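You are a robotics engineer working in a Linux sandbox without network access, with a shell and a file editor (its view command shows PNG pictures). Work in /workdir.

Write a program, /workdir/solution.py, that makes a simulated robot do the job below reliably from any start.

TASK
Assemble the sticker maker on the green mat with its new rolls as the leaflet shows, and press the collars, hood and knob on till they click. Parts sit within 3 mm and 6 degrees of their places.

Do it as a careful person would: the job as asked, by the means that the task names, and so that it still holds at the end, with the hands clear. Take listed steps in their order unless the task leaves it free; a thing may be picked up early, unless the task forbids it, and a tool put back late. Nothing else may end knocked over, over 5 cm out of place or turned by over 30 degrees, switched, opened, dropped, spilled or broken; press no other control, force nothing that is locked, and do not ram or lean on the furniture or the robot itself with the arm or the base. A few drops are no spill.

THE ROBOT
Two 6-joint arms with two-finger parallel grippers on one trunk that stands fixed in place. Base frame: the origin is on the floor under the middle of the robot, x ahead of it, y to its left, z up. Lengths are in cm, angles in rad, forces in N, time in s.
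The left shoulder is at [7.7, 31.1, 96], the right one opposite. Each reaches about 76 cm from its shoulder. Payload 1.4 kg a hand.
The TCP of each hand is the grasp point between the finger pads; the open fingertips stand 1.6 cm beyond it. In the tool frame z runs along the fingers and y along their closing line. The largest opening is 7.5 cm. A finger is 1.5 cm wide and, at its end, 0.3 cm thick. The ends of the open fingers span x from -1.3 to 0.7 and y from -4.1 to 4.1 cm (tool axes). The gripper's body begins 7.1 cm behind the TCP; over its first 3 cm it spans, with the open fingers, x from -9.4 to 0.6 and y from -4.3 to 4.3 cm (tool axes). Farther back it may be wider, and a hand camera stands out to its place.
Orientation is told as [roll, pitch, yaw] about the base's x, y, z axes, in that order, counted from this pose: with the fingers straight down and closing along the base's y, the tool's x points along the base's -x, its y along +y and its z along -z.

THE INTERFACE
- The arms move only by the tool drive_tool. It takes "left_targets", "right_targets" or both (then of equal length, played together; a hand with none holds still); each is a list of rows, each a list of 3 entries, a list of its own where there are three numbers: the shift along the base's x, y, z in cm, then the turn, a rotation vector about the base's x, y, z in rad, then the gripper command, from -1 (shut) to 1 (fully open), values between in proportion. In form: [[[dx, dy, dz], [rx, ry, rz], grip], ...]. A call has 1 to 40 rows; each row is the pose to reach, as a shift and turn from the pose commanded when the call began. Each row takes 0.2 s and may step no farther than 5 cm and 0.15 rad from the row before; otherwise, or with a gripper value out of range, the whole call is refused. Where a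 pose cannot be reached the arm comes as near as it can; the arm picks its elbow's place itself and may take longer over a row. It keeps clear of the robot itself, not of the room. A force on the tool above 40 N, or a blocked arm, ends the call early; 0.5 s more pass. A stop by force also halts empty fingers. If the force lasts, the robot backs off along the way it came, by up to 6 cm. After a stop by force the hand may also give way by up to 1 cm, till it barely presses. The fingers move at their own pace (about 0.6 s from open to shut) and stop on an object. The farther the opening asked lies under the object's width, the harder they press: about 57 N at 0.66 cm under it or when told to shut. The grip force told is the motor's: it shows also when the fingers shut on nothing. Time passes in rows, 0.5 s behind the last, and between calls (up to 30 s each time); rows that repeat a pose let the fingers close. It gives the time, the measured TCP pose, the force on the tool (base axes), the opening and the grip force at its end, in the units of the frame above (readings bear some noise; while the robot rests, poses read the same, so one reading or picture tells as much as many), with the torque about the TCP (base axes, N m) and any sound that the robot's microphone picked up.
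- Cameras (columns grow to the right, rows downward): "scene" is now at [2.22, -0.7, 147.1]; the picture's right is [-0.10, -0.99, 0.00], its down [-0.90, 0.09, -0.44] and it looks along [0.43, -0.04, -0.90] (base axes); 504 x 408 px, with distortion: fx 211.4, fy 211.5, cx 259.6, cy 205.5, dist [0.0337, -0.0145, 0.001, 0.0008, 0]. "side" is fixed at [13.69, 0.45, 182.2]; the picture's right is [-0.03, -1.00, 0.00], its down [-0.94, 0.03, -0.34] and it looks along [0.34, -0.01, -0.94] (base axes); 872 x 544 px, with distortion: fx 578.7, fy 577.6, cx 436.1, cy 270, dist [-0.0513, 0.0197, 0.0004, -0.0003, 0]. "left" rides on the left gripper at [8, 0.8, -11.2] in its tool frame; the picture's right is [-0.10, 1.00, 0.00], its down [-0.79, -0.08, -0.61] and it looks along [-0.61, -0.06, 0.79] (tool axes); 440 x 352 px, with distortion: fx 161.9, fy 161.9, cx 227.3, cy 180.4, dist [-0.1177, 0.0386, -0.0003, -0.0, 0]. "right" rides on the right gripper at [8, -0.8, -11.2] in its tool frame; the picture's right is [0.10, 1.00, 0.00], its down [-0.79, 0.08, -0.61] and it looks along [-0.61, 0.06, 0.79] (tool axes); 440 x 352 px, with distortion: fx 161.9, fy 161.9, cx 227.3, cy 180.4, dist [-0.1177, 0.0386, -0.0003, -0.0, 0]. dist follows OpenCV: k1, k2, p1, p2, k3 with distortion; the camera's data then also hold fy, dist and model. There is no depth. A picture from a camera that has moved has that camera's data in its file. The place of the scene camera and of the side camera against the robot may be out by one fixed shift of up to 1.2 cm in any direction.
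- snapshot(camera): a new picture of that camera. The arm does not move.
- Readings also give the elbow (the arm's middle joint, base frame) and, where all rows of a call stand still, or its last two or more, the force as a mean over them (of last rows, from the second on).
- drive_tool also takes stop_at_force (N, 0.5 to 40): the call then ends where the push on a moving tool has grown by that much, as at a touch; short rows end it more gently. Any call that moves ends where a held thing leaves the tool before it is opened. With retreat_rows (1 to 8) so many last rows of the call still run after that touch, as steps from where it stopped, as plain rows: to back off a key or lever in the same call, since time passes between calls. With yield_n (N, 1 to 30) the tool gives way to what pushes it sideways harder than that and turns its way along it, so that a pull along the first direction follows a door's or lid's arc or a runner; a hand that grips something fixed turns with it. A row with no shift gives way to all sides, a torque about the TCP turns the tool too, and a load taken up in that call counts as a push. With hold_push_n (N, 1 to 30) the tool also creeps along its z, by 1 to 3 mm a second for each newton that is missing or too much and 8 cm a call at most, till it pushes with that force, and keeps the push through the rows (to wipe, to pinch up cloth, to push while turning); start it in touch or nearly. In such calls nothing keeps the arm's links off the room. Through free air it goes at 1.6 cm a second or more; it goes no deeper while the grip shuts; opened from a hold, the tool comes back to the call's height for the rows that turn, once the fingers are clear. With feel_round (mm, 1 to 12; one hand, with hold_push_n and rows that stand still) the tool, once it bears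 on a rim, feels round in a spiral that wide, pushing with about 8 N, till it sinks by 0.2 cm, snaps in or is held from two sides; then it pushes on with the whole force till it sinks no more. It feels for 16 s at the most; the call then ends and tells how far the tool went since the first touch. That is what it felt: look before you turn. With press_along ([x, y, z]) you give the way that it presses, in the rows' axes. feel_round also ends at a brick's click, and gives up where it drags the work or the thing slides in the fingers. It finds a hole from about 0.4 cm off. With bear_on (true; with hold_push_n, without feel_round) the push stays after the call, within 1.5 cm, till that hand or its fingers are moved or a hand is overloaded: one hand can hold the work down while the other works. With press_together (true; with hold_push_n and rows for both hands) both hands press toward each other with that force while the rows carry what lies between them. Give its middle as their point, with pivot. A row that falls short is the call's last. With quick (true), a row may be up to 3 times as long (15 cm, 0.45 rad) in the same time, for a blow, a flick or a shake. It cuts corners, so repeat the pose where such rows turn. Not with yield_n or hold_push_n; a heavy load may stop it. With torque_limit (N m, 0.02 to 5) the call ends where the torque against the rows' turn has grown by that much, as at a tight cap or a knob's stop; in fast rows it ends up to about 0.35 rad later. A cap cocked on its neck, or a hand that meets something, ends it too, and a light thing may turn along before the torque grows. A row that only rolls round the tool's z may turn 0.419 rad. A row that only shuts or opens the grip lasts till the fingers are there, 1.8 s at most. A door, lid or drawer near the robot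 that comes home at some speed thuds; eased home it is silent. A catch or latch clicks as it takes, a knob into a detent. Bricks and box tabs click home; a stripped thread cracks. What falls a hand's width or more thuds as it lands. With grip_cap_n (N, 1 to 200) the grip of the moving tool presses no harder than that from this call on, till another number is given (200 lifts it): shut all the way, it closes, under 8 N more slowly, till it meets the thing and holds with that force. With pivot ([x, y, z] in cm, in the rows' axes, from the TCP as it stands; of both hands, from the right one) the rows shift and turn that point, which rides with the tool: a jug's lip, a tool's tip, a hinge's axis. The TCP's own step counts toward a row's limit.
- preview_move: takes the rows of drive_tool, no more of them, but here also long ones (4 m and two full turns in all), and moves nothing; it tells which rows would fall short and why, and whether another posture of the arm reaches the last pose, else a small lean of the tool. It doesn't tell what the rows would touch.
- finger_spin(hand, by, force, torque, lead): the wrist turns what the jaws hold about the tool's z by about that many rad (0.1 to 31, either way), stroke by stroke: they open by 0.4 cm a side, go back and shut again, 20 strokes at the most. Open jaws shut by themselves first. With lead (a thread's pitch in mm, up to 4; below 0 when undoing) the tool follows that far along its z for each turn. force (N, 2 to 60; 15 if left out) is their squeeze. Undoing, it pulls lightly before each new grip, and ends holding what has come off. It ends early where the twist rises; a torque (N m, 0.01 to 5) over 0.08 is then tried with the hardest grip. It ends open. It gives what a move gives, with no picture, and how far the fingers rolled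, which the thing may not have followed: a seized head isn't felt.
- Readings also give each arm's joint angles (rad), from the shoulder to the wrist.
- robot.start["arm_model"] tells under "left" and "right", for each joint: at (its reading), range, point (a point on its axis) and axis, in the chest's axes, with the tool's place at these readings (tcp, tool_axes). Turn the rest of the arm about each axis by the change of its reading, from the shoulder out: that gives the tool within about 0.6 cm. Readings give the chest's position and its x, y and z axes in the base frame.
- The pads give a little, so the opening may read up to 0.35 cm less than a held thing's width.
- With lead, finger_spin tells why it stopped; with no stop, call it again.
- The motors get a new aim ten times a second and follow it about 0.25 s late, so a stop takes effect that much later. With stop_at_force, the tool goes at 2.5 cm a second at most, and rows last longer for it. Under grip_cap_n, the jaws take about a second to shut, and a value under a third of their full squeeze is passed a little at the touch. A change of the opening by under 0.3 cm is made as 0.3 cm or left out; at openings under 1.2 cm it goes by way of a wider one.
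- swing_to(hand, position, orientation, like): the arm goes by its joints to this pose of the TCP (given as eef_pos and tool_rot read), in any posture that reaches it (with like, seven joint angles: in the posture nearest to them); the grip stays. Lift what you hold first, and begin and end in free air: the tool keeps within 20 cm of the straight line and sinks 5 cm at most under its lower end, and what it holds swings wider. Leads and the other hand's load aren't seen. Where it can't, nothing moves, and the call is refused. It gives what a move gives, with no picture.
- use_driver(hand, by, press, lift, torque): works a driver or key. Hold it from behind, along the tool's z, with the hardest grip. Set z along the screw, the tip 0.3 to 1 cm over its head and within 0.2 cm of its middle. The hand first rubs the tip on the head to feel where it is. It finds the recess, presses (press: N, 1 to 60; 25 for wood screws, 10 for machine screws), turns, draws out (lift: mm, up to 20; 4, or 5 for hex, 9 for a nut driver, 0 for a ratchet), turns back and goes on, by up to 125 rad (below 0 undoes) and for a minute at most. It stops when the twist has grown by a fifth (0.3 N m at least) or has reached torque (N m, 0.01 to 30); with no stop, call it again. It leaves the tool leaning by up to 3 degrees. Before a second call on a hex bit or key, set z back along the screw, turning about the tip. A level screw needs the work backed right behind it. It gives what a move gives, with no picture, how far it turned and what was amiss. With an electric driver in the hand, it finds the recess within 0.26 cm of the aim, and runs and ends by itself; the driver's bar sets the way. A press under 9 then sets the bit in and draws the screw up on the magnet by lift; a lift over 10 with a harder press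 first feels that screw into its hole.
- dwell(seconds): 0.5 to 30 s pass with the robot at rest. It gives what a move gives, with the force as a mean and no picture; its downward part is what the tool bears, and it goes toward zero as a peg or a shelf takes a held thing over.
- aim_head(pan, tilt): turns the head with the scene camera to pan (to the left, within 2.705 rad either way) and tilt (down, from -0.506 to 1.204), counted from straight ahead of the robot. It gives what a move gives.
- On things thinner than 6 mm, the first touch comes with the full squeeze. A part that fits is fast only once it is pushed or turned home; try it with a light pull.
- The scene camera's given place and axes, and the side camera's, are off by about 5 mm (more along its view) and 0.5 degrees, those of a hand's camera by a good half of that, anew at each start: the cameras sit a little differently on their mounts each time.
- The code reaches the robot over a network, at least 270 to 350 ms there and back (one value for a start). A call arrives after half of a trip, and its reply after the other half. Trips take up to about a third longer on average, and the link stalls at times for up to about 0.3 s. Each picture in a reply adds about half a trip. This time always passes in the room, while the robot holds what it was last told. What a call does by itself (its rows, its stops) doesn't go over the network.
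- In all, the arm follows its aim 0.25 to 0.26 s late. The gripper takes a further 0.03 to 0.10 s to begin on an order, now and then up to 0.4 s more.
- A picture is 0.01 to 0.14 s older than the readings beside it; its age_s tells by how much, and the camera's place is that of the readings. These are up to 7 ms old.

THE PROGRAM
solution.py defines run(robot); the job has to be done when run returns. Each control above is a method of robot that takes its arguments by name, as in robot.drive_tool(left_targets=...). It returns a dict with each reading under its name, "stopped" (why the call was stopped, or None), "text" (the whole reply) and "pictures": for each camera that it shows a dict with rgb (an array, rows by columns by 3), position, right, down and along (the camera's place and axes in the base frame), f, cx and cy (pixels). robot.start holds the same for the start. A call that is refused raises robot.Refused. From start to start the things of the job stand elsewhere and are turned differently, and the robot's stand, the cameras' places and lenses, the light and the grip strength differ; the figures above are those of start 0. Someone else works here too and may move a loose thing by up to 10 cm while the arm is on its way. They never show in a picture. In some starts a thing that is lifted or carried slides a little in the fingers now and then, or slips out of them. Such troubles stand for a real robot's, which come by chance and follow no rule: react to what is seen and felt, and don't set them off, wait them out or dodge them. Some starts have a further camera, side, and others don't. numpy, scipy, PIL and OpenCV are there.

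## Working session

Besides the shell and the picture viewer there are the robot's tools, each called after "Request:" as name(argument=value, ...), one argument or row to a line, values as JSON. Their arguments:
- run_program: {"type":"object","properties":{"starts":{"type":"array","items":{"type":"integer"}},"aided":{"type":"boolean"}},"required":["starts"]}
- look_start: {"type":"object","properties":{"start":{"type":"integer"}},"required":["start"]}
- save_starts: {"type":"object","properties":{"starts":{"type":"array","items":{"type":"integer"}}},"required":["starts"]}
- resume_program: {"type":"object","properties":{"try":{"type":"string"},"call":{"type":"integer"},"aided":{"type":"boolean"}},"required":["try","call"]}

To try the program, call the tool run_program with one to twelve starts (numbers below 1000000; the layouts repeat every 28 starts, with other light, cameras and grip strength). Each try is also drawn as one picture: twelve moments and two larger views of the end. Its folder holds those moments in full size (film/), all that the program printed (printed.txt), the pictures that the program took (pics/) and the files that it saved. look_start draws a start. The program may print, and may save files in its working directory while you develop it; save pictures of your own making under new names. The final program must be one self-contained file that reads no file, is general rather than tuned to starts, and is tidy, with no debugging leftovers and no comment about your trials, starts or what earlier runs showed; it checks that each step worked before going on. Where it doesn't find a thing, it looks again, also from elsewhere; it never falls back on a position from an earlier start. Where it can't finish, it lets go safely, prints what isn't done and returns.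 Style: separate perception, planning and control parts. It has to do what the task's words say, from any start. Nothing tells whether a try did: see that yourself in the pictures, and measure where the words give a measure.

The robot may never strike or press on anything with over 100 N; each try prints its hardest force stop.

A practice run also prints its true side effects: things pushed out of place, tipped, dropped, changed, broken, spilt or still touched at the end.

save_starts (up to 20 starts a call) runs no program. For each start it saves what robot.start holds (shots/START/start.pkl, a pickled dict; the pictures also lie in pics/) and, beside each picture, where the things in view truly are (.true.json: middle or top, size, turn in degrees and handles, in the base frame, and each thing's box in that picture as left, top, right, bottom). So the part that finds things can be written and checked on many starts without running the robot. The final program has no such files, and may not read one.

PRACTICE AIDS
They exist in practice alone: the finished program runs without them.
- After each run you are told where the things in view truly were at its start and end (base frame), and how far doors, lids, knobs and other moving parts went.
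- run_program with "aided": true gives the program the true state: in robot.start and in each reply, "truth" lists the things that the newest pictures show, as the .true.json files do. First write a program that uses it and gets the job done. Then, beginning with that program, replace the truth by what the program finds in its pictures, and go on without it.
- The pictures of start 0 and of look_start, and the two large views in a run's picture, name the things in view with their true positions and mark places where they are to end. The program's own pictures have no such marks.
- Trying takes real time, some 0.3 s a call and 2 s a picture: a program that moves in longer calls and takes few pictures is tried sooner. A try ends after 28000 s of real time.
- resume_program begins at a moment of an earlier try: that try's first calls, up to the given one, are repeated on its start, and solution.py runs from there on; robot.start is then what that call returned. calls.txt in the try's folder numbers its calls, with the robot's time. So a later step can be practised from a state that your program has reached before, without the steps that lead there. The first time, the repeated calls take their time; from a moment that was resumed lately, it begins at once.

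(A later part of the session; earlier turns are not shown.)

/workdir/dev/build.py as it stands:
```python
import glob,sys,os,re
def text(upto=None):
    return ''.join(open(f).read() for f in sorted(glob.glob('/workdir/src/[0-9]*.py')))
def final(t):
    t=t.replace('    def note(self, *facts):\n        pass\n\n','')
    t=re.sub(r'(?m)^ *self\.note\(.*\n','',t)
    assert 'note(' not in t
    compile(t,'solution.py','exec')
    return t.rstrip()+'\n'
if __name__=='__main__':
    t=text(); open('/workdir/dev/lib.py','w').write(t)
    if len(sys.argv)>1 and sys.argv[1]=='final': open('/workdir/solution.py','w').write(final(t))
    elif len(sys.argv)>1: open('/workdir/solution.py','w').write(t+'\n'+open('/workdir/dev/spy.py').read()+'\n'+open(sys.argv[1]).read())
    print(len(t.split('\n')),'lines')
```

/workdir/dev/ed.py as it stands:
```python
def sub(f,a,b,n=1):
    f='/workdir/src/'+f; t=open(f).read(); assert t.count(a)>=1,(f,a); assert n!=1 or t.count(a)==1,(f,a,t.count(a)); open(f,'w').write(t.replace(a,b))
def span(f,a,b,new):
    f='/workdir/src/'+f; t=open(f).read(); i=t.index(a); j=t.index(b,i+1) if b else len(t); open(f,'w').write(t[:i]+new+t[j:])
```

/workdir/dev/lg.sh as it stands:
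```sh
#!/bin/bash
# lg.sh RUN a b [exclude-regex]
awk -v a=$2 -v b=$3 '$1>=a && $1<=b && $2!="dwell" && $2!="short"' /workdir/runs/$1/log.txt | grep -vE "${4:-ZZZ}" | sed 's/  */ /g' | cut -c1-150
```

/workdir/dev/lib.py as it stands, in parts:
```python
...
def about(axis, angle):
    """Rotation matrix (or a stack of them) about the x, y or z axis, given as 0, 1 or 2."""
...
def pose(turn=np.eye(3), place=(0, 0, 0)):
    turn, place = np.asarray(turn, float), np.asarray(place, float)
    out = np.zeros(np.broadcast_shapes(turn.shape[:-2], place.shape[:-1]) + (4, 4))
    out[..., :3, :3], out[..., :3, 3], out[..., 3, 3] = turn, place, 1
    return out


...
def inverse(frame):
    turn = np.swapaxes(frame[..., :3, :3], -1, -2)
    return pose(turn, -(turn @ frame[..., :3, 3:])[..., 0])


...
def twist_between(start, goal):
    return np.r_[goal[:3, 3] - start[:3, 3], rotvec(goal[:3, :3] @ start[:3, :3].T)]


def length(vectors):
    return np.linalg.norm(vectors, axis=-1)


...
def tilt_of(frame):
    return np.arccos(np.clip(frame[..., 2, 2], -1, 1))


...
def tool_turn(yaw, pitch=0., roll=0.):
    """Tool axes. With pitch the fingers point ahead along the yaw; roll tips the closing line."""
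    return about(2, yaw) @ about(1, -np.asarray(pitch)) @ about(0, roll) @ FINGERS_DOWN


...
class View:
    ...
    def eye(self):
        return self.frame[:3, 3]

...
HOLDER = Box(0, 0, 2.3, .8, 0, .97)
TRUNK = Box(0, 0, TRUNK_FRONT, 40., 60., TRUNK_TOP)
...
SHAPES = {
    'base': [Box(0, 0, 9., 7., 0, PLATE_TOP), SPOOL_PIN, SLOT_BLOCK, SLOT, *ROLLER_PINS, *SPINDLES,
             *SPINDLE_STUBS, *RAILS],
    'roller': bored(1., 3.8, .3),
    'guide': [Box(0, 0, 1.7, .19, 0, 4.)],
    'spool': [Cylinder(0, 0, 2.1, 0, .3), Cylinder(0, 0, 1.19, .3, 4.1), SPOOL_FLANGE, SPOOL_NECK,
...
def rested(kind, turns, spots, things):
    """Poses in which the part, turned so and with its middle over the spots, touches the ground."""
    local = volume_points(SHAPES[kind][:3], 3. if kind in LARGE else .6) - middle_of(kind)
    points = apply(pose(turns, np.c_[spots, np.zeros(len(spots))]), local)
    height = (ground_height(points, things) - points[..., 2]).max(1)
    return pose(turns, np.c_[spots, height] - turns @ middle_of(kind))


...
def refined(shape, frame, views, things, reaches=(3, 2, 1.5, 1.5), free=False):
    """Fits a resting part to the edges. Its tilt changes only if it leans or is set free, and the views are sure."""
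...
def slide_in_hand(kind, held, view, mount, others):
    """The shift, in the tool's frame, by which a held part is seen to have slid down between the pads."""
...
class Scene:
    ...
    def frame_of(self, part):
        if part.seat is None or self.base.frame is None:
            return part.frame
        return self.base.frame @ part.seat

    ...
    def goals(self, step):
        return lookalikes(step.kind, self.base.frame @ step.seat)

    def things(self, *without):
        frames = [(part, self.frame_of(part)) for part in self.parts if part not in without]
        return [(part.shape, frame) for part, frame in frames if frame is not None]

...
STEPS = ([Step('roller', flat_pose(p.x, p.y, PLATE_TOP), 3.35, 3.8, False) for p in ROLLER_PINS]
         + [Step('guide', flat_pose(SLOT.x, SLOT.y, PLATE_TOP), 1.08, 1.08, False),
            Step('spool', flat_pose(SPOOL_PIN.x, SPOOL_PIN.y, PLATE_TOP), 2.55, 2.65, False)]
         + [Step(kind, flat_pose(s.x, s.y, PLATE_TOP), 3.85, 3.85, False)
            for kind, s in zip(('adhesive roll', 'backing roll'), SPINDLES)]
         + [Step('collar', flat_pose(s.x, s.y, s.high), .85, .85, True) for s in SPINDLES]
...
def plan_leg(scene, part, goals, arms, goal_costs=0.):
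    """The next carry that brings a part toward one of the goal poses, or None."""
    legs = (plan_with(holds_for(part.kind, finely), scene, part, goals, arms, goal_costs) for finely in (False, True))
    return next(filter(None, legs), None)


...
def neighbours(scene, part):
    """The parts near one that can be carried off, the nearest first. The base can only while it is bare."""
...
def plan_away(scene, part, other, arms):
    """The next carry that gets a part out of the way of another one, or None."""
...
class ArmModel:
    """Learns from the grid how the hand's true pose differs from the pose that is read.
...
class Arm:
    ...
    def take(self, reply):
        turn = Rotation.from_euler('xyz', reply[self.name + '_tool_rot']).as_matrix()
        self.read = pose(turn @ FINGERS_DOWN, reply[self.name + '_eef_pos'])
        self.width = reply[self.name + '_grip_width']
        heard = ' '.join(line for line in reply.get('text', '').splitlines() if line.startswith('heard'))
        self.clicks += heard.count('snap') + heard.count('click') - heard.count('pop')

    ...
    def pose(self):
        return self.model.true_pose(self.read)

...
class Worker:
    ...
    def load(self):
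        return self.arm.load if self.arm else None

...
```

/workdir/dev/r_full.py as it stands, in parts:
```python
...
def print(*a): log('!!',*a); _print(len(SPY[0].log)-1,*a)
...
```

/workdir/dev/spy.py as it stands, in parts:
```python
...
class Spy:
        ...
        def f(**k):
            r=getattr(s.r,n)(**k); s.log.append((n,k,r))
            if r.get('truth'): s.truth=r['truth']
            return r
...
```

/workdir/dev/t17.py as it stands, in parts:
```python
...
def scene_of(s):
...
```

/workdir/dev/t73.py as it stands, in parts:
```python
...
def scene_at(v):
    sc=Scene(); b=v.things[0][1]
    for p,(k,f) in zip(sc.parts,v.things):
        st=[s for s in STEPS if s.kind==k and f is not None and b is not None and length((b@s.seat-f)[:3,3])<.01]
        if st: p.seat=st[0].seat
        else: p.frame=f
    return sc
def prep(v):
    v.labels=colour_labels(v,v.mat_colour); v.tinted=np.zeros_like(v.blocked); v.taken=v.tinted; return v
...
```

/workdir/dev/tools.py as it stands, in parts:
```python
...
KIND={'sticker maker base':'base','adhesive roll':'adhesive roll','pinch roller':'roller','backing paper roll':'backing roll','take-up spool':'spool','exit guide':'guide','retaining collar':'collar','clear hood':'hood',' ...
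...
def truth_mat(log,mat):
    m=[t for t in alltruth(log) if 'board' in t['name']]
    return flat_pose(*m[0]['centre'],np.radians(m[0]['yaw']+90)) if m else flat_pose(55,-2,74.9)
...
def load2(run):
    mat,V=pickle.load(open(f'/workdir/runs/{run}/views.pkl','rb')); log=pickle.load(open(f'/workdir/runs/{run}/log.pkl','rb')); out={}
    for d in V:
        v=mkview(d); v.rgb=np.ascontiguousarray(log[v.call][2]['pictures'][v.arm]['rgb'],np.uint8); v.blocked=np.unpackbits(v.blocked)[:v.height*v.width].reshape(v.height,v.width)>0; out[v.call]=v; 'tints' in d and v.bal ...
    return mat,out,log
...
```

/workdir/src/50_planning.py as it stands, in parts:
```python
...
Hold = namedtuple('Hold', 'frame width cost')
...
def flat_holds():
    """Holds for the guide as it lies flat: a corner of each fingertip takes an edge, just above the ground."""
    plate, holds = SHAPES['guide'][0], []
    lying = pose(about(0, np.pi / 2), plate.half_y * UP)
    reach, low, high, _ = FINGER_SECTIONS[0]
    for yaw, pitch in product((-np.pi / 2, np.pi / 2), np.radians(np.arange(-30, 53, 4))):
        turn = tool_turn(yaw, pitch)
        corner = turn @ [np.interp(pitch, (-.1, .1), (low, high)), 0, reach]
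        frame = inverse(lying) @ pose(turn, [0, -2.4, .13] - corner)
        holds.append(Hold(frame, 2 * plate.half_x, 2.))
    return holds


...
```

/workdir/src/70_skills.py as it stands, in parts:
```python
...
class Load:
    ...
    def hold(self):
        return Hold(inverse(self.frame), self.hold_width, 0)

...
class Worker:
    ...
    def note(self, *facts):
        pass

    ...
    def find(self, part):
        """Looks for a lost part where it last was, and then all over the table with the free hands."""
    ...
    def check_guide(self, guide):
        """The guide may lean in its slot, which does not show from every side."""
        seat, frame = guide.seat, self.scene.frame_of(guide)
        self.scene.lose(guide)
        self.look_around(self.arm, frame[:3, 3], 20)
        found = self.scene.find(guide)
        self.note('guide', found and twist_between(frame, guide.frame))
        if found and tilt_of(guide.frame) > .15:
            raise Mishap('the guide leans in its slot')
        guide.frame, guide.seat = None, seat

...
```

```bash
cd /workdir/dev; cat > tb.py <<'E'
from t73 import *
import re
for d in sorted(glob.glob('/workdir/runs/04[0-9]_*')+glob.glob('/workdir/runs/05*')):
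    if not os.path.exists(d+'/views.pkl'): continue
    L=[l for l in open(d+'/log.txt').read().split('\n') if 'inhand [' in l]
    if not L: continue
    mat,V,log=load2(os.path.basename(d))
    for l in L:
        c=int(l.split()[0])
        if c not in V: continue
        v=V[c]; old=np.array([float(x) for x in re.search(r'\[(.*?)\]',l).group(1).split()])
        th=[(SHAPES[k],f) for k,f in v.things if f is not None]
        s=slide_in_hand(v.load[0],v.load[1],v,v.mount,th)
        print(os.path.basename(d)[4:],c,v.load[0],'old %.1f new %.1f'%(length(old),length(s)),l.split('T')[-1][:24],flush=True)
E
python tb.py
```

```text
start13 164 guide old 0.2 new 0.2 (-0.7 -0.3 2.1 t0/0) 
start16 293 collar old 1.0 new 0.0 (-0.8 -0.0 10.0 t0/0) 
start21 142 guide old 0.2 new 0.2 (0.1 0.5 2.0 t0/0) 
start22 98 guide old 0.1 new 0.1 (-0.1 1.0 0.7 t1/1) 
start27 56 base old 0.4 new 0.4 (-1.0 -1.8 1.0 t1/0) OFF
start31 357 backing roll old 0.1 new 0.1 (-1.4 2.5 0.8 t0/0) 
start31 479 backing roll old 0.1 new 0.1 (-3.6 -2.4 0.9 t8/5) 
start31 654 hood old 1.0 new 1.0 (7.2 -1.0 -0.5 t1/1) 
start33 471 hood old 0.5 new 0.5 (-0.5 -1.3 -0.2 t2/2) 
start35 206 adhesive roll old 0.1 new 0.1 (-1.5 -1.7 0.8 t1/1) 
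start35 228 adhesive roll old 0.4 new 0.4 (-1.6 -3.0 2.6 t5/1) 
start35 304 collar old 0.9 new 0.0 (-0.7 0.4 8.7 t1/0) 
start38 346 backing roll old 0.2 new 0.2 (3.4 -0.8 1.2 t1/1) 
start38 354 backing roll old 0.2 new 0.2 (-1.2 -0.8 -0.3 t90/90) 
start46 58 spool old 1.5 new 1.5 (-0.8 1.2 2.2 t89/91) 
start46 493 hood old 0.1 new 0.1 (-0.7 0.6 -0.7 t4/4) 
start47 346 collar old 1.0 new 0.0 (-0.7 0.3 10.2 t0/0) 
start48 362 collar old 0.9 new 0.0 (-0.4 0.2 8.7 t0/0) 
start53 800 roller old 0.4 new 0.4 (-11.0 1.3 -4.8 t0/1) OF
start57 463 hood old 0.9 new 0.9 (-0.1 0.6 -0.6 t1/0) 
start1022 106 guide old 0.2 new 0.2 (0.4 0.2 1.7 t0/0) 
start1027 773 guide old 2.0 new 0.0 (-1.3 0.7 20.0 t179/1) 
start1046 239 adhesive roll old 0.2 new 0.2 (0.7 0.4 0.0 t2/1) 
start1095 100 collar old 0.3 new 0.3 (3.7 -0.1 3.5 t3/4) 
start1095 104 collar old 1.4 new 1.4 (3.9 0.3 16.6 t1/6) 
start1095 449 collar old 1.0 new 0.0 (-0.4 -0.1 9.9 t1/1) 
start1095 535 hood old 0.3 new 0.3 (2.3 -2.2 0.7 t2/1) 
```

```bash
cd /workdir/dev; cat > ta.py <<'E'
from t73 import *
def sup(run,a,b):
    mat,V,log=load2(run); Mt=truth_mat(log,mat)
    vs=[prep(V[k]) for k in V if a<=k<=b and V[k].on_grid and not V[k].load]
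    sc=scene_at(vs[-1]); g=sc.parts[2]; f=sc.frame_of(g)
    fit=refined(g.shape,f,vs,sc.things(g))
    print(run,a,len(vs),'%.2f n%d'%(fit.support,fit.count),[round(float(refined(g.shape,f,[v],sc.things(g)).support),2) for v in vs],[int(length(v.eye-f[:3,3])) for v in vs],flush=True)
sup('052_start1027',785,796)
for d in sorted(glob.glob('/workdir/runs/04[56]_*')):
    L=open(d+'/log.txt').read().split('\n'); c=[int(l.split()[0]) for l in L if 'seated guide' in l]
    if c: sup(os.path.basename(d),c[-1],c[-1]+12)
E
python ta.py | sed 's/array//g'
```

```text
052_start1027 785 5 0.29 n234 [0.78, 0.27, 0.24, 0.32, 0.33] [18, 32, 31, 30, 30]
045_start38 169 5 0.69 n289 [0.84, 0.81, 0.64, 0.63, 0.65] [18, 28, 27, 26, 26]
045_start39 120 5 0.76 n285 [0.78, 0.88, 0.75, 0.69, 0.66] [20, 27, 26, 25, 25]
045_start40 163 5 0.71 n137 [0.86, 0.72, 0.69, 0.69, 0.77] [20, 24, 23, 21, 21]
045_start41 279 6 0.58 n137 [0.74, 0.0, 0.69, 0.73, 0.52, 0.51] [19, 31, 32, 31, 36, 35]
045_start42 115 5 0.69 n76 [0.87, 0.61, 0.75, 0.0, 0.0] [20, 32, 31, 30, 30]
045_start43 273 5 0.69 n44 [0.69, 0.0, 0.0, 0.0, 0.0] [20, 47, 47, 46, 46]
045_start44 149 5 0.62 n243 [0.72, 0.63, 0.63, 0.65, 0.64] [19, 36, 35, 34, 34]
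045_start45 292 5 0.85 n262 [0.82, 0.84, 0.85, 0.87, 0.91] [19, 24, 22, 21, 21]
045_start46 282 5 0.74 n289 [0.84, 0.68, 0.8, 0.7, 0.66] [19, 25, 24, 23, 23]
045_start47 172 5 0.55 n281 [0.65, 0.54, 0.59, 0.57, 0.6] [19, 27, 26, 25, 25]
046_start48 153 5 0.88 n61 [0.9, 0.0, 0.0, 0.0, 0.89] [19, 34, 33, 32, 32]
046_start49 239 5 0.60 n77 [0.59, 0.88, 1.0, 0.0, 0.0] [16, 40, 40, 39, 39]
046_start50 139 5 0.64 n51 [0.64, 0.0, 0.0, 0.0, 0.0] [19, 31, 30, 30, 30]
046_start51 208 5 0.65 n59 [0.65, 0.0, 0.0, 0.0, 0.0] [16, 36, 35, 35, 35]
046_start52 202 5 0.80 n77 [0.89, 0.75, 0.99, 0.0, 0.0] [19, 44, 43, 42, 42]
046_start55 252 5 0.62 n165 [0.72, 0.62, 0.56, 0.61, 0.64] [18, 29, 28, 27, 27]
046_start56 287 5 0.85 n47 [0.85, 0.0, 0.0, 0.0, 0.0] [18, 40, 40, 39, 39]
046_start57 173 5 0.72 n231 [0.85, 0.74, 0.67, 0.75, 0.71] [20, 28, 27, 26, 26]
```

```bash
cd /workdir/dev; cat > /tmp/e.py <<'E'
from ed import *
S='70_skills.py'
sub(S,'''        found = self.scene.find(guide)
        self.note('guide', found and twist_between(frame, guide.frame))
        if found and tilt_of(guide.frame) > .15:
''','''        fit = refined(guide.shape, frame, self.scene.views[guide.valid_from:], self.scene.things())
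        self.note('guide', round(fit.support, 2), round(fit.count))
        if fit.support < .42 and self.scene.find(guide) and tilt_of(guide.frame) > .15:
''')
E
PYTHONPATH=. python /tmp/e.py; python build.py r_drop.py; cat > ta.py <<'E'
from t73 import *
import t17,time
mat,V,log=load2('052_start53'); v=V[257]; sc=scene_at(v)
_,arms,_=t17.scene_of(25)
for a in arms: a.model=ArmModel(a.side,mat); a.mount=v.mount if a.name==v.arm else pose(np.eye(3),[8,0,-11.2]); a.shunned=[]
first=[V[k].things[2][1] for k in V if V[k].things[2][1] is not None][0]
sc.holder=first; sc.furniture=[([TRUNK],inverse(mat)),([HOLDER],first)]
g=sc.parts[2]; st=STEPS[2]
def show(l): print(l and (l.arm.name,l.cost.round(1),l.hold.width,l.take[:3,3],l.put[:3,3],l.last),flush=True)
t=time.time(); show(plan_leg(sc,g,sc.goals(st),arms)); print(time.time()-t)
for _ in range(3):
    ns=neighbours(sc,g); print([n.kind for n in ns])
    if not ns: break
    l=plan_away(sc,ns[0],g,arms); show(l); ns[0].frame=l.put
    show(plan_leg(sc,g,sc.goals(st),arms))
# leaning in the holder
sc=scene_at(V[207]); sc.holder=first; sc.furniture=[([TRUNK],inverse(mat)),([HOLDER],first)]; g=sc.parts[2]
for deg in (15,25,45,59,72,90,-25,-60):
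    g.frame=rested('guide',(first[:3,:3]@about(1,np.radians(deg)))[None],first[None,:2,3],[])[0]
    print(deg,end=' '); show(plan_leg(sc,g,sc.goals(st),arms))
S=sc.base.frame@st.seat
for deg in (23,-23,60):
    g.frame=rested('guide',(S[:3,:3]@about(1,np.radians(deg)))[None],S[None,:2,3],sc.things(g))[0]
    print('slot',deg,end=' '); show(plan_leg(sc,g,sc.goals(st),arms))
E
grep -n "class A" -A12 t17.py; python ta.py | sed 's/array//g'
```

```text
2439 lines
3:class A: pass
4-def scene_of(s):
5-    T=truth(s); g=[t for t in T if t['k']=='guide'][0]; m=[t for t in T if t['k']=='mat']
6-    mat=flat_pose(*m[0]['centre'],np.radians(m[0]['yaw']+90)) if m else flat_pose(g['centre'][0]+10.5,g['centre'][1]+6,74.9)
7-    sc=Scene(); used=[]
8-    for p in sc.parts:
9-        t=[t for t in T if KIND.get(t['name'])==p.kind and id(t) not in used][0]; used.append(id(t)); c=apply(inverse(mat),t['centre'])
10-        R=about(2,np.radians(t['yaw'])-yaw_of(mat))
11-        if t['tilt']>3:
12-            k=np.argmax(abs(c[:2])-MAT_HALF); R=rotation(np.radians(t['tilt'])*np.cross(UP,np.eye(3)[k]*np.sign(c[k])))
13-            p.frame=pose(R,c-R@middle_of(p.kind))
14-        else: p.frame=pose(R,[c[0],c[1],0])
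15-    sc.furniture.append(([Box(1.,0,1.,21,-1,30)],pose(about(1,.38),(24.5 if s in(4,9) else 22,-8,-.9))))
None
1.5075440406799316
['collar', 'knob', 'hood']
('right', np.float64(5.1), 2.36, ([ -8.69, -10.12,   0.  ]), ([-12.,   4.,   0.]), True)
None
['knob', 'hood']
('left', np.float64(4.8), 3.32, ([-15.7 ,  -1.51,  -0.02]), ([-6., 16.,  0.]), True)
None
['hood']
NoneTraceback (most recent call last):
  File "/workdir/dev/ta.py", line 14, in <module>
    l=plan_away(sc,ns[0],g,arms); show(l); ns[0].frame=l.put
                                                       ^^^^^
AttributeError: 'NoneType' object has no attribute 'put'
```

```bash
cd /workdir/dev; cat > /tmp/e.py <<'E'
from ed import *
P='50_planning.py'
sub(P,'''    for yaw, pitch in product((-np.pi / 2, np.pi / 2), np.radians(np.arange(-30, 53, 4))):
        turn = tool_turn(yaw, pitch)
        corner = turn @ [np.interp(pitch, (-.1, .1), (low, high)), 0, reach]
        frame = inverse(lying) @ pose(turn, [0, -2.4, .13] - corner)
        holds.append(Hold(frame, 2 * plate.half_x, 2.))
''','''    for yaw, pitch in product((-90, 90, 0, 180), np.radians(np.arange(-30, 53, 4))):
        turn = tool_turn(np.radians(yaw), pitch)
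        corner = turn @ [np.interp(pitch, (-.1, .1), (low, high)), 0, reach]
        along, width, cost = (2.4, 2 * plate.half_x, 2.) if yaw % 180 else (plate.high / 2, plate.high, 5.)
        holds.append(Hold(inverse(lying) @ pose(turn, [0, -along, .13] - corner), width, cost))
''')
E
PYTHONPATH=. python /tmp/e.py; python build.py r_drop.py; sed -i 's/l=plan_away(sc,ns\[0\],g,arms); show(l); ns\[0\].frame=l.put/l=plan_away(sc,ns[0],g,arms); show(l); ns[0].frame=l.put if l else ns[0].frame/' ta.py; python ta.py | sed 's/array//g; s/np.float64//'
```

```text
2439 lines
('left', (28.8), 4.0, ([-7.64, -8.48,  0.72]), ([-5.  , 18.27,  0.19]), False)
1.0460972785949707
['collar', 'knob', 'hood']
('right', (5.1), 2.36, ([ -8.69, -10.12,   0.  ]), ([-12.,   4.,   0.]), True)
('left', (28.8), 4.0, ([-7.64, -8.48,  0.72]), ([-5.  , 18.27,  0.19]), False)
['knob', 'hood']
('left', (4.8), 3.32, ([-15.7 ,  -1.51,  -0.02]), ([-6., 16.,  0.]), True)
('left', (37.4), 4.0, ([-7.64, -8.48,  0.72]), ([ 1.  , 22.27,  0.19]), False)
['hood']
None
('left', (37.4), 4.0, ([-7.64, -8.48,  0.72]), ([ 1.  , 22.27,  0.19]), False)
15 ('left', (7.4), 0.38, ([-10.49,  -6.51,   0.44]), ([0.62, 5.8 , 1.  ]), True)
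25 ('left', (7.8), 0.38, ([-10.48,  -6.84,   0.72]), ([0.62, 5.8 , 1.  ]), True)
45 ('right', (8.1), 0.38, ([-10.48,  -7.41,   1.2 ]), ([0.62, 5.8 , 1.  ]), True)
59 ('right', (8.1), 0.38, ([-10.47,  -7.71,   1.46]), ([0.62, 5.8 , 1.  ]), True)
72 ('right', (8.4), 0.38, ([-10.47,  -7.89,   1.62]), ([0.62, 5.8 , 1.  ]), True)
90 None
-25 ('left', (7.4), 0.38, ([-10.5 ,  -5.15,   0.72]), ([0.62, 5.8 , 1.  ]), True)
-60 ('right', (8.8), 0.38, ([-10.51,  -4.26,   1.47]), ([0.62, 5.8 , 1.  ]), True)
slot 23 ('left', (7.8), 0.38, ([0.74, 5.03, 1.66]), ([0.62, 5.8 , 1.  ]), True)
slot -23 ('left', (8.1), 0.38, ([0.49, 6.57, 1.66]), ([0.62, 5.8 , 1.  ]), True)
slot 60 ('left', (24.6), 0.38, ([0.9 , 4.09, 2.47]), ([-4., 18.,  0.]), False)
```

```bash
cd /workdir/dev; cat > tb.py <<'E'
from t73 import *
import re
from collections import defaultdict
out=defaultdict(list)
for d in sorted(glob.glob('/workdir/runs/0[2-9]*')):
    if not os.path.exists(d+'/log.txt') or not os.path.exists(d+'/log.pkl'): continue
    L=open(d+'/log.txt').read().split('\n'); log=None
    for i,l in enumerate(L):
        m=re.search(r'the (.*) slipped out',l)
        if not m: continue
        log=log or pickle.load(open(d+'/log.pkl','rb')); c=int(l.split()[0]); k=m.group(1)
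        T=[t for j in range(c+1,min(c+9,len(log))) for t in log[j][2].get('truth') or [] if KIND.get(t['name'])==k]
        test=any('TEST' in x for x in L[i-3:i])
        if T: t=max(T[-2:],key=lambda t:t['tilt']); out[k].append('%d%s'%(t['tilt'],'' if test else 'R'))
for k in out: print(k,' '.join(out[k]))
E
python tb.py
```

```text
guide 90R 109R 24R 0 90 90 71 0 109 90 90 59 91
adhesive roll 0R 0R 0 0 0
hood 10R 0R 0R 0 0 0 0
spool 89R 0 0R 0 89R 0 89 0
roller 0R 90 0 0 0 90 0 90R 104
collar 0R 0R 0 0 0 0R 0R 0R 0
knob 0R 0 0 0 0 0 0 0 0 0 0
backing roll 0 0 0R 0 0 16 0 0R
base 0R
```

Request:
run_program(
  starts=[1061,1027,53,58,59,60,61,62],
  aided=true,
)

```text
start 1061: the program ran to its end; ended at 656 s after 330 calls; force stops 0; side effects: none; picture: runs/053_start1061/film.png
truly, at the start (base frame, cm): sticker maker base middle [65.8, -3.4, 77.8], turned 83.0 degrees; adhesive roll middle [62.8, 27.5, 76.8], turned -5.0 degrees; pinch roller middle [36.5, 21.2, 75.0], turned 94.0 degrees; backing paper roll middle [59.8, 11.7, 76.8], turned -26.0 degrees; pinch roller middle [53.9, 26.3, 76.8], turned -25.0 degrees; take-up spool middle [44.9, 25.3, 78.2], turned -84.0 degrees; exit guide middle [44.5, -8.7, 76.9], turned -91.0 degrees; retaining collar middle [42.1, 14.3, 75.4], turned -140.0 degrees; retaining collar middle [46.2, -12.8, 75.4], turned -179.0 degrees; clear hood middle [51.3, -26.6, 78.5], turned -99.0 degrees; winding knob middle [39.4, -4.1, 75.8], turned 90.0 degrees; green project board middle [55.1, -2.9, 74.9], turned -91.0 degrees
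truly, at the end (base frame, cm): sticker maker base middle [55.3, -0.9, 77.8], turned 83.0 degrees; adhesive roll middle [62.8, 27.5, 76.8], turned -5.0 degrees; pinch roller middle [56.4, 0.1, 77.8], turned -17.0 degrees; backing paper roll middle [59.6, 17.1, 76.8], turned -18.0 degrees; pinch roller middle [54.3, 0.4, 77.8], turned -50.0 degrees; take-up spool middle [44.9, 25.3, 78.2], turned -84.0 degrees; exit guide middle [54.9, 4.4, 76.1], turned -97.0 degrees; retaining collar middle [42.1, 14.3, 75.4], turned -140.0 degrees; retaining collar middle [46.2, -12.8, 75.4], turned -179.0 degrees; clear hood middle [51.3, -26.6, 78.5], turned -99.0 degrees; winding knob middle [39.4, -4.1, 75.8], turned 90.0 degrees
172 Note: the left hand was stopped (stopped in row 11 (left hand): the held thing left the tool; the commanded pose is now the measured one).
172 Note: the guide slipped out of the fingers.
293 Note: the right hand was stopped (stopped in row 7 (right hand): the held thing left the tool; the commanded pose is now the measured one).
293 Note: the guide slipped out of the fingers.
329 Cannot go on: there is no way to take the guide to its place
330 LEFT ['guide', 'spool', 'adhesive roll', 'backing roll', 'collar', 'collar', 'hood', 'knob']

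start 1027: the program ran to its end; ended at 428 s after 219 calls; force stops 0; side effects: none; picture: runs/053_start1027/film.png
truly, at the start (base frame, cm): sticker maker base middle [61.8, -3.6, 77.8], turned 34.0 degrees; adhesive roll middle [62.3, 29.3, 76.6], turned -49.0 degrees; pinch roller middle [38.1, 7.5, 76.8], turned -90.0 degrees; backing paper roll middle [43.4, 24.2, 76.8], turned -97.0 degrees; pinch roller middle [66.2, 20.6, 76.8], turned 48.0 degrees; take-up spool middle [56.5, 20.5, 78.2], turned -132.0 degrees; exit guide middle [43.3, -10.9, 76.9], turned -90.0 degrees; retaining collar middle [49.0, 25.8, 75.4], turned 85.0 degrees; retaining collar middle [56.9, 14.6, 75.4], turned 2.0 degrees; clear hood middle [57.8, -27.4, 78.5], turned -15.0 degrees; winding knob middle [39.0, -10.8, 75.8], turned -153.0 degrees; green project board middle [53.8, -4.9, 74.9], turned -90.0 degrees
truly, at the end (base frame, cm): sticker maker base middle [49.5, 3.2, 77.8], turned 34.0 degrees; adhesive roll middle [57.7, 22.9, 76.8], turned -112.0 degrees; pinch roller middle [49.9, 4.8, 77.8], turned -90.0 degrees; backing paper roll middle [43.4, 24.2, 76.8], turned -97.0 degrees; pinch roller middle [51.0, 3.0, 77.8], turned -3.0 degrees; take-up spool middle [49.1, 15.6, 78.2], turned -133.0 degrees; exit guide middle [45.5, -9.6, 75.7], turned -90.0 degrees; retaining collar middle [49.0, 25.8, 75.4], turned 85.0 degrees; retaining collar middle [56.8, 14.6, 75.4], turned 2.0 degrees; clear hood middle [57.8, -27.4, 78.5], turned -15.0 degrees; winding knob middle [41.8, -26.9, 75.8], turned 173.0 degrees
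162 TEST DROP guide [-8. -1. 12.]
163 Note: test.
163 Note: the guide slipped out of the fingers.
190 TEST DROP knob [-13. -12.   6.]
191 Note: test.
191 Note: the knob slipped out of the fingers.
218 Cannot go on: there is no way to take the guide to its place
219 LEFT ['guide', 'spool', 'adhesive roll', 'backing roll', 'collar', 'collar', 'hood', 'knob']

start 53: the program ran to its end; ended at 1564 s after 849 calls; force stops 0; side effects: none; picture: runs/053_start53/film.png
truly, at the start (base frame, cm): sticker maker base middle [65.8, -3.4, 77.8], turned 83.0 degrees; adhesive roll middle [62.8, 27.6, 76.8], turned -5.0 degrees; pinch roller middle [36.4, 21.2, 75.0], turned 94.0 degrees; backing paper roll middle [59.8, 11.7, 76.8], turned -26.0 degrees; pinch roller middle [53.9, 26.3, 76.8], turned -25.0 degrees; take-up spool middle [44.9, 25.3, 78.2], turned -84.0 degrees; exit guide middle [44.5, -8.7, 76.9], turned -91.0 degrees; retaining collar middle [42.1, 14.3, 75.4], turned -140.0 degrees; retaining collar middle [46.2, -12.8, 75.4], turned -179.0 degrees; clear hood middle [51.3, -26.6, 78.5], turned -99.0 degrees; winding knob middle [39.4, -4.1, 75.8], turned 90.0 degrees
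truly, at the end (base frame, cm): sticker maker base middle [54.6, -2.8, 77.8], turned 99.0 degrees; adhesive roll middle [52.1, -8.4, 77.8], turned -40.0 degrees; pinch roller middle [53.4, -1.8, 77.8], turned -1.0 degrees; backing paper roll middle [58.6, -7.3, 77.8], turned -28.0 degrees; pinch roller middle [55.5, -1.5, 77.8], turned -8.0 degrees; take-up spool middle [50.5, 2.0, 79.2], turned -108.0 degrees; exit guide middle [55.3, 2.9, 77.9], turned -82.0 degrees; retaining collar middle [58.6, -7.3, 80.3], turned -126.0 degrees; retaining collar middle [52.1, -8.3, 80.3], turned 126.0 degrees; clear hood middle [54.6, -2.9, 79.6], turned 99.0 degrees; winding knob middle [50.5, 2.0, 82.3], turned 107.0 degrees
truly, parts that move: pink mailer front wall turns from 90 (shut) to 0 (open) degrees: 0 at the start, 0 to 0 on the way, 0 at the end
88 Note: there is no room to take the roller as it lies.
232 TEST DROP guide [-3.  1. 11.]
233 Note: test.
233 Note: the guide slipped out of the fingers.
253 TEST DROP guide [-3.  1. 12.]
254 Note: test.
254 Note: the guide slipped out of the fingers.
377 Note: the guide does not go onto its place.
482 Note: the guide does not go onto its place.
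502 Note: the fingers did not shut on the guide.
786 The hood has slid in the fingers.
849 LEFT []

start 58: the program ran to its end; ended at 764 s after 425 calls; force stops 0; side effects: none; picture: runs/053_start58/film.png
truly, at the start (base frame, cm): sticker maker base middle [42.7, -4.9, 77.8], turned -90.0 degrees; adhesive roll middle [56.4, 10.7, 76.6], turned -103.0 degrees; pinch roller middle [45.6, 13.7, 76.8], turned 63.0 degrees; backing paper roll middle [27.9, 23.1, 76.8], turned -180.0 degrees; pinch roller middle [38.3, 18.7, 76.8], turned -102.0 degrees; take-up spool middle [54.2, -6.3, 78.2], turned -102.0 degrees; exit guide middle [28.7, -10.8, 76.9], turned -90.0 degrees; retaining collar middle [36.5, 23.0, 75.4], turned 88.0 degrees; retaining collar middle [52.7, -0.1, 75.4], turned 84.0 degrees; clear hood middle [43.6, -28.7, 78.5], turned 0.0 degrees; winding knob middle [29.7, -28.6, 75.8], turned 161.0 degrees; green project board middle [39.3, -4.9, 74.9], turned -90.0 degrees; sticker maker leaflet middle [72.0, -10.7, 87.3], turned -88.0 degrees
truly, at the end (base frame, cm): sticker maker base middle [42.7, -4.9, 77.8], turned -91.0 degrees; adhesive roll middle [46.1, 0.1, 77.8], turned -140.0 degrees; pinch roller middle [43.7, -6.1, 77.8], turned 50.0 degrees; backing paper roll middle [39.5, 0.1, 77.8], turned -159.0 degrees; pinch roller middle [41.6, -6.1, 77.8], turned -80.0 degrees; take-up spool middle [46.1, -10.4, 79.2], turned -164.0 degrees; exit guide middle [40.9, -10.5, 77.9], turned -91.0 degrees; retaining collar middle [46.1, 0.1, 80.3], turned 57.0 degrees; retaining collar middle [39.5, 0.2, 80.3], turned 95.0 degrees; clear hood middle [42.7, -4.9, 79.6], turned -91.0 degrees; winding knob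 middle [46.1, -10.4, 82.3], turned -167.0 degrees
183 TEST DROP spool [11. -3. 12.]
184 Note: test.
184 Note: the spool slipped out of the fingers.
359 TEST DROP hood [  5. -23.  19.]
360 Note: test.
360 Note: the hood slipped out of the fingers.
425 LEFT []

start 59: the program ran to its end; ended at 922 s after 502 calls; force stops 0; side effects: none; picture: runs/053_start59/film.png
truly, at the start (base frame, cm): sticker maker base middle [54.3, 5.5, 77.8], turned 166.0 degrees; adhesive roll middle [32.2, 20.5, 76.8], turned 107.0 degrees; pinch roller middle [31.7, -2.3, 76.8], turned -68.0 degrees; backing paper roll middle [50.2, 31.5, 76.8], turned 135.0 degrees; pinch roller middle [60.8, 28.9, 76.8], turned 42.0 degrees; take-up spool middle [34.3, -22.3, 78.2], turned -95.0 degrees; exit guide middle [34.5, -3.0, 76.9], turned -90.0 degrees; retaining collar middle [29.8, -9.6, 75.4], turned 5.0 degrees; retaining collar middle [61.5, 21.0, 75.1], turned 24.0 degrees; clear hood middle [51.0, -19.2, 78.5], turned -90.0 degrees; winding knob middle [40.4, -11.7, 75.8], turned -155.0 degrees
truly, at the end (base frame, cm): sticker maker base middle [49.1, 9.0, 77.8], turned 166.0 degrees; adhesive roll middle [53.2, 4.6, 77.8], turned 48.0 degrees; pinch roller middle [47.7, 8.2, 77.8], turned -131.0 degrees; backing paper roll middle [54.8, 10.9, 77.8], turned 65.0 degrees; pinch roller middle [48.2, 10.2, 77.8], turned -65.0 degrees; take-up spool middle [43.0, 6.9, 79.2], turned -61.0 degrees; exit guide middle [44.1, 11.8, 77.9], turned 166.0 degrees; retaining collar middle [53.2, 4.6, 80.3], turned 36.0 degrees; retaining collar middle [54.7, 11.0, 80.3], turned 37.0 degrees; clear hood middle [49.1, 8.9, 79.6], turned 167.0 degrees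; winding knob middle [43.0, 6.9, 82.3], turned -128.0 degrees
46 The base has slid in the fingers.
70 Note: the hand does not get to the collar.
89 Note: the left hand was stopped (stopped in row 15 (left hand): the held thing left the tool; the commanded pose is now the measured one).
89 Note: the collar slipped out of the fingers.
201 TEST DROP spool [ -5. -17.  14.]
202 Note: test.
202 Note: the spool slipped out of the fingers.
409 TEST DROP hood [  1. -23.  23.]
410 Note: test.
410 Note: the hood slipped out of the fingers.
502 LEFT []

start 60: the program ran to its end; ended at 1068 s after 550 calls; force stops 0; side effects: none; picture: runs/053_start60/film.png
truly, at the start (base frame, cm): sticker maker base middle [53.5, -7.0, 77.8], turned -90.0 degrees; adhesive roll middle [67.3, 22.6, 76.5], turned 106.0 degrees; pinch roller middle [30.9, -2.7, 75.0], turned 90.0 degrees; backing paper roll middle [65.5, 15.0, 76.8], turned 177.0 degrees; pinch roller middle [46.4, 24.5, 76.8], turned -47.0 degrees; take-up spool middle [71.0, -7.9, 76.1], turned -88.0 degrees; exit guide middle [39.5, -13.0, 76.9], turned -90.0 degrees; retaining collar middle [34.3, 22.0, 75.4], turned 85.0 degrees; retaining collar middle [39.7, 20.8, 75.4], turned -105.0 degrees; clear hood middle [59.8, -31.4, 78.5], turned -78.0 degrees; winding knob middle [35.4, -30.8, 75.8], turned 160.0 degrees; green project board middle [50.0, -7.0, 74.9], turned -90.0 degrees
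truly, at the end (base frame, cm): sticker maker base middle [53.2, -7.1, 77.8], turned -90.0 degrees; adhesive roll middle [56.5, -2.1, 77.8], turned 93.0 degrees; pinch roller middle [54.3, -8.3, 77.8], turned -39.0 degrees; backing paper roll middle [50.0, -2.1, 77.8], turned 164.0 degrees; pinch roller middle [52.2, -8.3, 77.8], turned -48.0 degrees; take-up spool middle [56.6, -12.6, 79.2], turned -38.0 degrees; exit guide middle [51.6, -12.7, 77.9], turned -90.0 degrees; retaining collar middle [56.6, -2.1, 80.3], turned 87.0 degrees; retaining collar middle [50.0, -2.1, 80.3], turned -130.0 degrees; clear hood middle [53.3, -7.1, 79.6], turned -90.0 degrees; winding knob middle [56.6, -12.6, 82.3], turned -140.0 degrees
75 Note: the hand does not get to the spool.
89 TEST DROP spool [13.  1. 11.]
90 Note: test.
90 Note: the spool slipped out of the fingers.
320 The adhesive roll is no longer where it was.
320 Note: the adhesive roll has been moved.
506 TEST DROP knob [-13. -23.  12.]
507 Note: test.
507 Note: the knob slipped out of the fingers.
550 LEFT []

start 61: the program ran to its end; ended at 1126 s after 578 calls; force stops 0; side effects: none; picture: runs/053_start61/film.png
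truly, at the start (base frame, cm): sticker maker base middle [48.7, 0.0, 77.8], turned 25.0 degrees; adhesive roll middle [38.5, 22.1, 76.8], turned -105.0 degrees; pinch roller middle [57.9, 16.8, 75.0], turned 88.0 degrees; backing paper roll middle [30.4, 26.0, 76.8], turned -175.0 degrees; pinch roller middle [48.0, 33.5, 75.0], turned 12.0 degrees; take-up spool middle [23.7, 6.3, 78.2], turned 113.0 degrees; exit guide middle [28.9, -8.0, 76.9], turned -89.0 degrees; retaining collar middle [53.3, 28.9, 75.4], turned -111.0 degrees; retaining collar middle [34.3, 16.1, 75.4], turned -104.0 degrees; clear hood middle [43.7, -20.8, 78.5], turned -167.0 degrees; winding knob middle [28.9, -13.6, 75.8], turned -74.0 degrees; green project board middle [39.3, -1.9, 74.9], turned -89.0 degrees; sticker maker leaflet middle [73.7, -3.3, 87.3], turned -88.0 degrees
truly, at the end (base frame, cm): sticker maker base middle [43.3, 2.2, 77.8], turned 25.0 degrees; adhesive roll middle [37.4, 3.1, 77.8], turned -124.0 degrees; pinch roller middle [44.8, 1.8, 77.8], turned -51.0 degrees; backing paper roll middle [40.1, -2.9, 77.8], turned 135.0 degrees; pinch roller middle [43.9, 3.6, 77.8], turned -126.0 degrees; take-up spool middle [46.9, 7.6, 79.2], turned 172.0 degrees; exit guide middle [49.1, 3.1, 77.9], turned 24.0 degrees; retaining collar middle [40.2, -2.9, 80.3], turned -156.0 degrees; retaining collar middle [37.4, 3.1, 80.3], turned -122.0 degrees; clear hood middle [43.3, 2.2, 79.6], turned 25.0 degrees; winding knob middle [46.9, 7.6, 82.3], turned -47.0 degrees
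88 The adhesive roll is no longer where it was.
237 TEST DROP guide [-10.  -6.  12.]
238 Note: test.
238 Note: the guide slipped out of the fingers.
371 TEST DROP adhesive roll [ 1. 16. 12.]
372 Note: test.
372 Note: the adhesive roll slipped out of the fingers.
578 LEFT []

start 62: the program ran to its end; ended at 957 s after 505 calls; force stops 0; side effects: none; picture: runs/053_start62/film.png
truly, at the start (base frame, cm): sticker maker base middle [56.7, 6.9, 77.8], turned 177.0 degrees; adhesive roll middle [67.0, 25.3, 76.6], turned 108.0 degrees; pinch roller middle [61.0, 18.6, 76.8], turned -120.0 degrees; backing paper roll middle [34.8, 34.7, 76.8], turned -2.0 degrees; pinch roller middle [52.6, 17.6, 76.8], turned -115.0 degrees; take-up spool middle [34.7, 24.6, 78.2], turned -155.0 degrees; exit guide middle [39.1, 2.3, 76.9], turned -91.0 degrees; retaining collar middle [47.8, 40.3, 75.4], turned -125.0 degrees; retaining collar middle [51.5, 26.0, 75.4], turned 30.0 degrees; clear hood middle [54.7, -16.5, 78.5], turned -108.0 degrees; winding knob middle [38.6, 15.4, 75.8], turned -129.0 degrees; green project board middle [49.8, 8.1, 74.9], turned -91.0 degrees
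truly, at the end (base frame, cm): sticker maker base middle [51.7, 7.9, 77.8], turned 177.0 degrees; adhesive roll middle [56.6, 4.4, 77.8], turned 76.0 degrees; pinch roller middle [50.5, 6.8, 77.8], turned -176.0 degrees; backing paper roll middle [57.0, 10.9, 77.8], turned -110.0 degrees; pinch roller middle [50.6, 9.0, 77.8], turned -165.0 degrees; take-up spool middle [46.0, 4.7, 79.2], turned -163.0 degrees; exit guide middle [46.3, 9.8, 77.9], turned 177.0 degrees; retaining collar middle [56.9, 10.9, 80.3], turned -165.0 degrees; retaining collar middle [56.6, 4.3, 80.3], turned 18.0 degrees; clear hood middle [51.8, 7.9, 79.6], turned 177.0 degrees; winding knob middle [46.0, 4.7, 82.3], turned -145.0 degrees
95 TEST DROP roller [ 2.  4. 10.]
96 Note: test.
96 Note: the roller slipped out of the fingers.
329 TEST DROP backing roll [-14.  26.  12.]
330 Note: test.
330 Note: the backing roll slipped out of the fingers.
505 LEFT []
```

```bash
cd /workdir/dev; ./lg.sh 053_start1061 165 330 "refit base|peck|press" | head -70; echo; ./lg.sh 053_start1027 160 220 "refit|inhand|held|grasp" | head; echo; ./lg.sh 053_start53 230 300 "refit base|peck|press" | head -40;  grep -h " guide [01]" ../runs/053*/log.txt
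```

```text
 167 refit guide [0.4 -0.3 0.0 | -0.0 -0.0 -0.4] 0.56 n109 T(-0.5 0.3 0.0 t0/0) 
 167 grasp [-0.2 0.8 0.2 | 0.0 0.0 -0.5]
 169 held [0.4 0.0 -1.1 | 0.4 0.2 0.6] [0.0 -0.7 0.0 | -0.1 -0.0 0.0] 3.28
 171 inhand w3.28 T(0.2 0.3 -0.1 t1/1) 
 172 !! Note: the left hand was stopped (stopped in row 11 (left hand): the held thing left the tool; the commanded pose is now the measured one).
 172 !! Note: the guide slipped out of the fingers.
 187 LEG guide right c6.9 w3.4 take y-3 p16 [-6.22 -2.22] t29 put y-6 p45 [2.22 7.36] t0 
 189 refit guide [-0.4 -0.1 -0.4 | -0.3 0.8 0.5] 0.59 n237 T(0.2 0.3 0.8 t27/29) 
 191 refit guide [0.4 0.0 0.6 | 0.1 -0.6 -0.3] 0.60 n255 T(-0.1 0.4 0.1 t27/29) 
 194 refit guide [-0.0 0.1 -0.2 | 0.0 0.0 -0.1] 0.60 n247 T(-0.0 0.4 0.3 t27/29) 
 194 grasp [0.0 -0.4 1.4 | 0.2 0.1 -0.3]
 197 held [0.1 0.0 -5.7 | 2.3 4.6 2.2] [0.0 -0.1 0.0 | -0.3 0.0 0.3] 3.28
 199 inhand w3.28 T(-1.6 0.2 1.3 t28/34) 
 201 inhand w3.28 T(-2.0 -0.1 0.3 t6/1) 
 203 inhand w3.28 T(-2.0 -0.2 -0.2 t6/0) 
 207 inhand w3.28 T(-1.8 0.4 0.2 t6/1) 
 207 touch [1.5 2.2 10.5 | 0.2 -0.5 0.0]
 209 inhand w3.28 T(-1.1 0.2 0.2 t6/1) 
 209 touch [-0.9 4.6 10.7 | 0.4 -0.5 0.3]
 211 inhand w3.28 T(-1.4 -0.1 0.2 t6/0) 
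 211 touch [-1.1 1.9 10.6 | 0.4 0.1 -0.2]
 213 inhand w3.28 T(-1.1 -0.3 0.1 t6/0) 
 213 touch [-0.3 -0.0 10.7 | -0.2 0.1 0.2]
 218 inhand w3.28 T(-1.3 0.5 0.4 t6/1) 
 218 touch [1.1 0.2 10.3 | -0.1 -0.4 0.2]
 220 inhand w3.28 T(-1.3 -0.1 0.1 t6/0) 
 220 touch [-1.2 0.6 10.7 | -0.0 0.2 0.1]
 225 inhand w3.28 T(-1.4 0.6 0.2 t6/0) 
 225 touch [0.0 1.2 10.5 | 0.2 -0.0 0.2]
 227 inhand w3.28 T(-1.1 0.2 -0.1 t6/0) 
 227 touch [-0.2 -0.4 10.9 | -0.2 0.2 -0.1]
 232 inhand w3.28 T(-1.3 0.2 0.5 t6/0) 
 232 touch [0.9 -0.5 10.2 | -0.2 0.2 -0.1]
 235 inhand w3.28 T(-1.4 -0.2 0.2 t6/0) 
 239 inhand w3.28 T(-2.0 -0.4 0.2 t6/1) 
 239 touch [2.6 1.4 10.4 | 0.5 -0.5 -0.0]
 241 inhand w3.28 T(-1.3 0.5 0.3 t6/0) 
 241 touch [-1.8 2.9 10.4 | 0.1 -0.2 -0.2]
 243 inhand w3.28 T(-1.3 0.3 0.2 t6/0) 
 243 touch [-1.9 0.3 10.5 | 0.0 0.0 -0.4]
 248 inhand w3.28 T(-2.0 -0.3 0.2 t6/0) 
 248 touch [-0.4 1.0 10.6 | 0.1 -0.2 0.1]
 250 inhand w3.28 T(-1.9 0.1 0.1 t6/0) 
 250 touch [-1.5 0.6 10.6 | -0.0 0.2 -0.0]
 255 inhand w3.28 T(-1.9 -0.2 0.2 t6/0) 
 255 touch [-0.5 1.0 10.5 | 0.2 -0.2 -0.2]
 257 inhand w3.28 T(-1.4 0.1 0.2 t5/0) 
 257 touch [-1.1 -0.5 10.5 | -0.1 0.3 0.1]
 262 inhand w3.28 T(-1.4 -0.2 0.2 t6/0) 
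 262 touch [0.1 -0.0 10.5 | 0.1 -0.1 0.0]
 264 inhand w3.28 T(-1.3 -0.3 0.1 t5/0) 
 264 touch [-0.1 -0.1 10.6 | -0.2 0.3 -0.2]
 267 inhand w3.28 T(-1.6 -0.3 -0.2 t5/1) 
 271 inhand w3.28 T(-1.9 0.4 0.4 t6/0) 
 271 touch [1.3 0.5 10.2 | 0.2 -0.2 0.0]
 276 inhand w3.28 T(-1.5 0.1 0.4 t7/1) 
 276 touch [2.3 0.4 10.3 | -0.0 -0.7 -0.1]
 278 inhand w3.28 T(-2.0 -0.4 0.3 t6/0) 
 278 touch [-2.2 1.8 10.4 | 0.3 0.0 -0.4]
 283 inhand w3.28 T(-2.0 -0.4 0.5 t6/1) 
 283 touch [0.6 1.3 10.2 | 0.6 -0.5 -0.5]
 285 inhand w3.28 T(-2.0 -0.4 0.2 t5/0) 
 285 touch [-2.6 1.0 10.5 | -0.2 0.5 4.2]
 287 inhand w3.28 T(-1.6 0.0 0.2 t6/0) 
 287 touch [-0.9 0.4 10.5 | -0.3 -0.0 5.3]
 292 inhand w3.28 T(-1.8 -0.3 0.4 t6/1) 
 292 touch [0.5 0.9 10.4 | 0.1 -0.4 5.4]
 293 !! Note: the right hand was stopped (stopped in row 7 (right hand): the held thing left the tool; the commanded pose is now the measured one).
 293 !! Note: the guide slipped out of the fingers.
 308 LEG backing roll left c5.1 w5.0 take y-18 p25 [ 4.33 14.72] t0 put y-10 p25 [ 4. 20.] t0 

 162 !! TEST DROP guide [-8. -1. 12.]
 163 !! Note: test.
 163 !! Note: the guide slipped out of the fingers.
 178 LEG knob right c4.6 w3.3 take y27 p0 [-14.77 -5.91] t0 put y-10 p-0 [-12. -22.] t0 
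 190 !! TEST DROP knob [-13. -12. 6.]
 191 !! Note: test.
 191 !! Note: the knob slipped out of the fingers.
 199 LEG knob right c4.6 w3.3 take y23 p-0 [-14.87 -6.34] t0 put y-10 p-0 [-12. -22.] t0 
 218 !! Cannot go on: there is no way to take the guide to its place
 219 !! LEFT ['guide', 'spool', 'adhesive roll', 'backing roll', 'collar', 'collar', 'hood', 'knob']

 231 inhand w3.29 T(-1.3 0.2 0.2 t0/0) 
 232 !! TEST DROP guide [-3. 1. 11.]
 233 !! Note: test.
 233 !! Note: the guide slipped out of the fingers.
 241 LEG guide left c5.8 w3.4 take y1 p30 [-9.24 -4.84] t0 put y9 p30 [0.63 5.85] t0 
 243 refit guide [-0.0 -0.1 -0.0 | -0.0 -0.0 0.0] 0.73 n211 T(0.3 -0.2 0.0 t0/0) 
 245 refit guide [0.0 -0.0 -0.0 | 0.0 -0.0 -0.1] 0.74 n211 T(0.2 -0.1 0.0 t0/0) 
 248 refit guide [0.1 -0.2 -0.0 | -0.0 -0.0 0.1] 0.71 n210 T(0.2 0.0 0.0 t0/0) 
 248 grasp [0.7 -0.9 -0.4 | -0.0 -0.0 0.1]
 250 held [-1.2 0.0 0.5 | 0.7 0.0 1.1] [0.0 0.0 0.0 | -0.0 -0.0 0.0] 3.29
 252 inhand w3.29 T(-0.1 0.7 0.3 t1/1) 
 253 !! TEST DROP guide [-3. 1. 12.]
 254 !! Note: test.
 254 !! Note: the guide slipped out of the fingers.
 262 LEG guide left c5.8 w3.4 take y1 p30 [-9.05 -4.43] t0 put y9 p30 [0.63 5.85] t0 
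 264 refit guide [-0.1 -0.1 -0.0 | -0.0 -0.0 -0.1] 0.76 n228 T(0.3 -0.2 0.0 t0/0) 
 266 refit guide [0.1 0.0 -0.0 | -0.0 -0.0 0.0] 0.75 n228 T(0.3 -0.2 0.0 t0/0) 
 269 refit guide [0.1 0.0 -0.0 | 0.0 -0.0 0.2] 0.71 n227 T(0.2 -0.2 0.0 t0/0) 
 269 grasp [0.7 0.0 0.4 | 0.0 0.0 0.6]
 271 held [-0.7 -0.0 -0.5 | 2.2 0.2 3.9] [0.0 0.0 0.0 | 0.0 -0.0 -0.0] 3.29
 273 inhand w3.29 T(0.8 0.4 0.5 t1/1) 
 275 inhand w3.29 T(1.1 0.3 0.2 t1/1) 
 277 inhand w3.29 T(0.5 0.1 0.1 t0/0) 
 281 inhand w3.29 T(0.9 0.2 -0.1 t0/0) 
 281 touch [2.7 -0.7 11.1 | -0.2 -0.4 0.0]
 283 inhand w3.29 T(1.1 0.2 -0.1 t1/1) 
 283 touch [1.9 -0.4 11.0 | 0.2 -0.8 0.3]
 288 inhand w3.29 T(0.6 0.4 -0.0 t1/1) 
 288 touch [2.2 -0.7 11.0 | 0.1 -0.7 0.2]
 290 inhand w3.29 T(1.4 0.1 0.1 t0/0) 
 290 touch [-0.8 0.7 10.8 | 0.5 0.2 0.2]
 295 inhand w3.29 T(1.4 0.2 0.0 t0/0) 
 295 touch [-0.7 0.4 10.9 | 0.4 -0.1 -0.1]
 297 inhand w3.29 T(0.6 -0.2 -0.0 t0/0) 
 297 touch [1.0 -0.0 10.8 | -0.0 -0.0 0.3]
 588    guide 0.84 136
 169    guide 0.51 116
 188    guide 0.83 115
 288    guide 0.82 128
 329    guide 0.8 132
 248    guide 0.77 121
```

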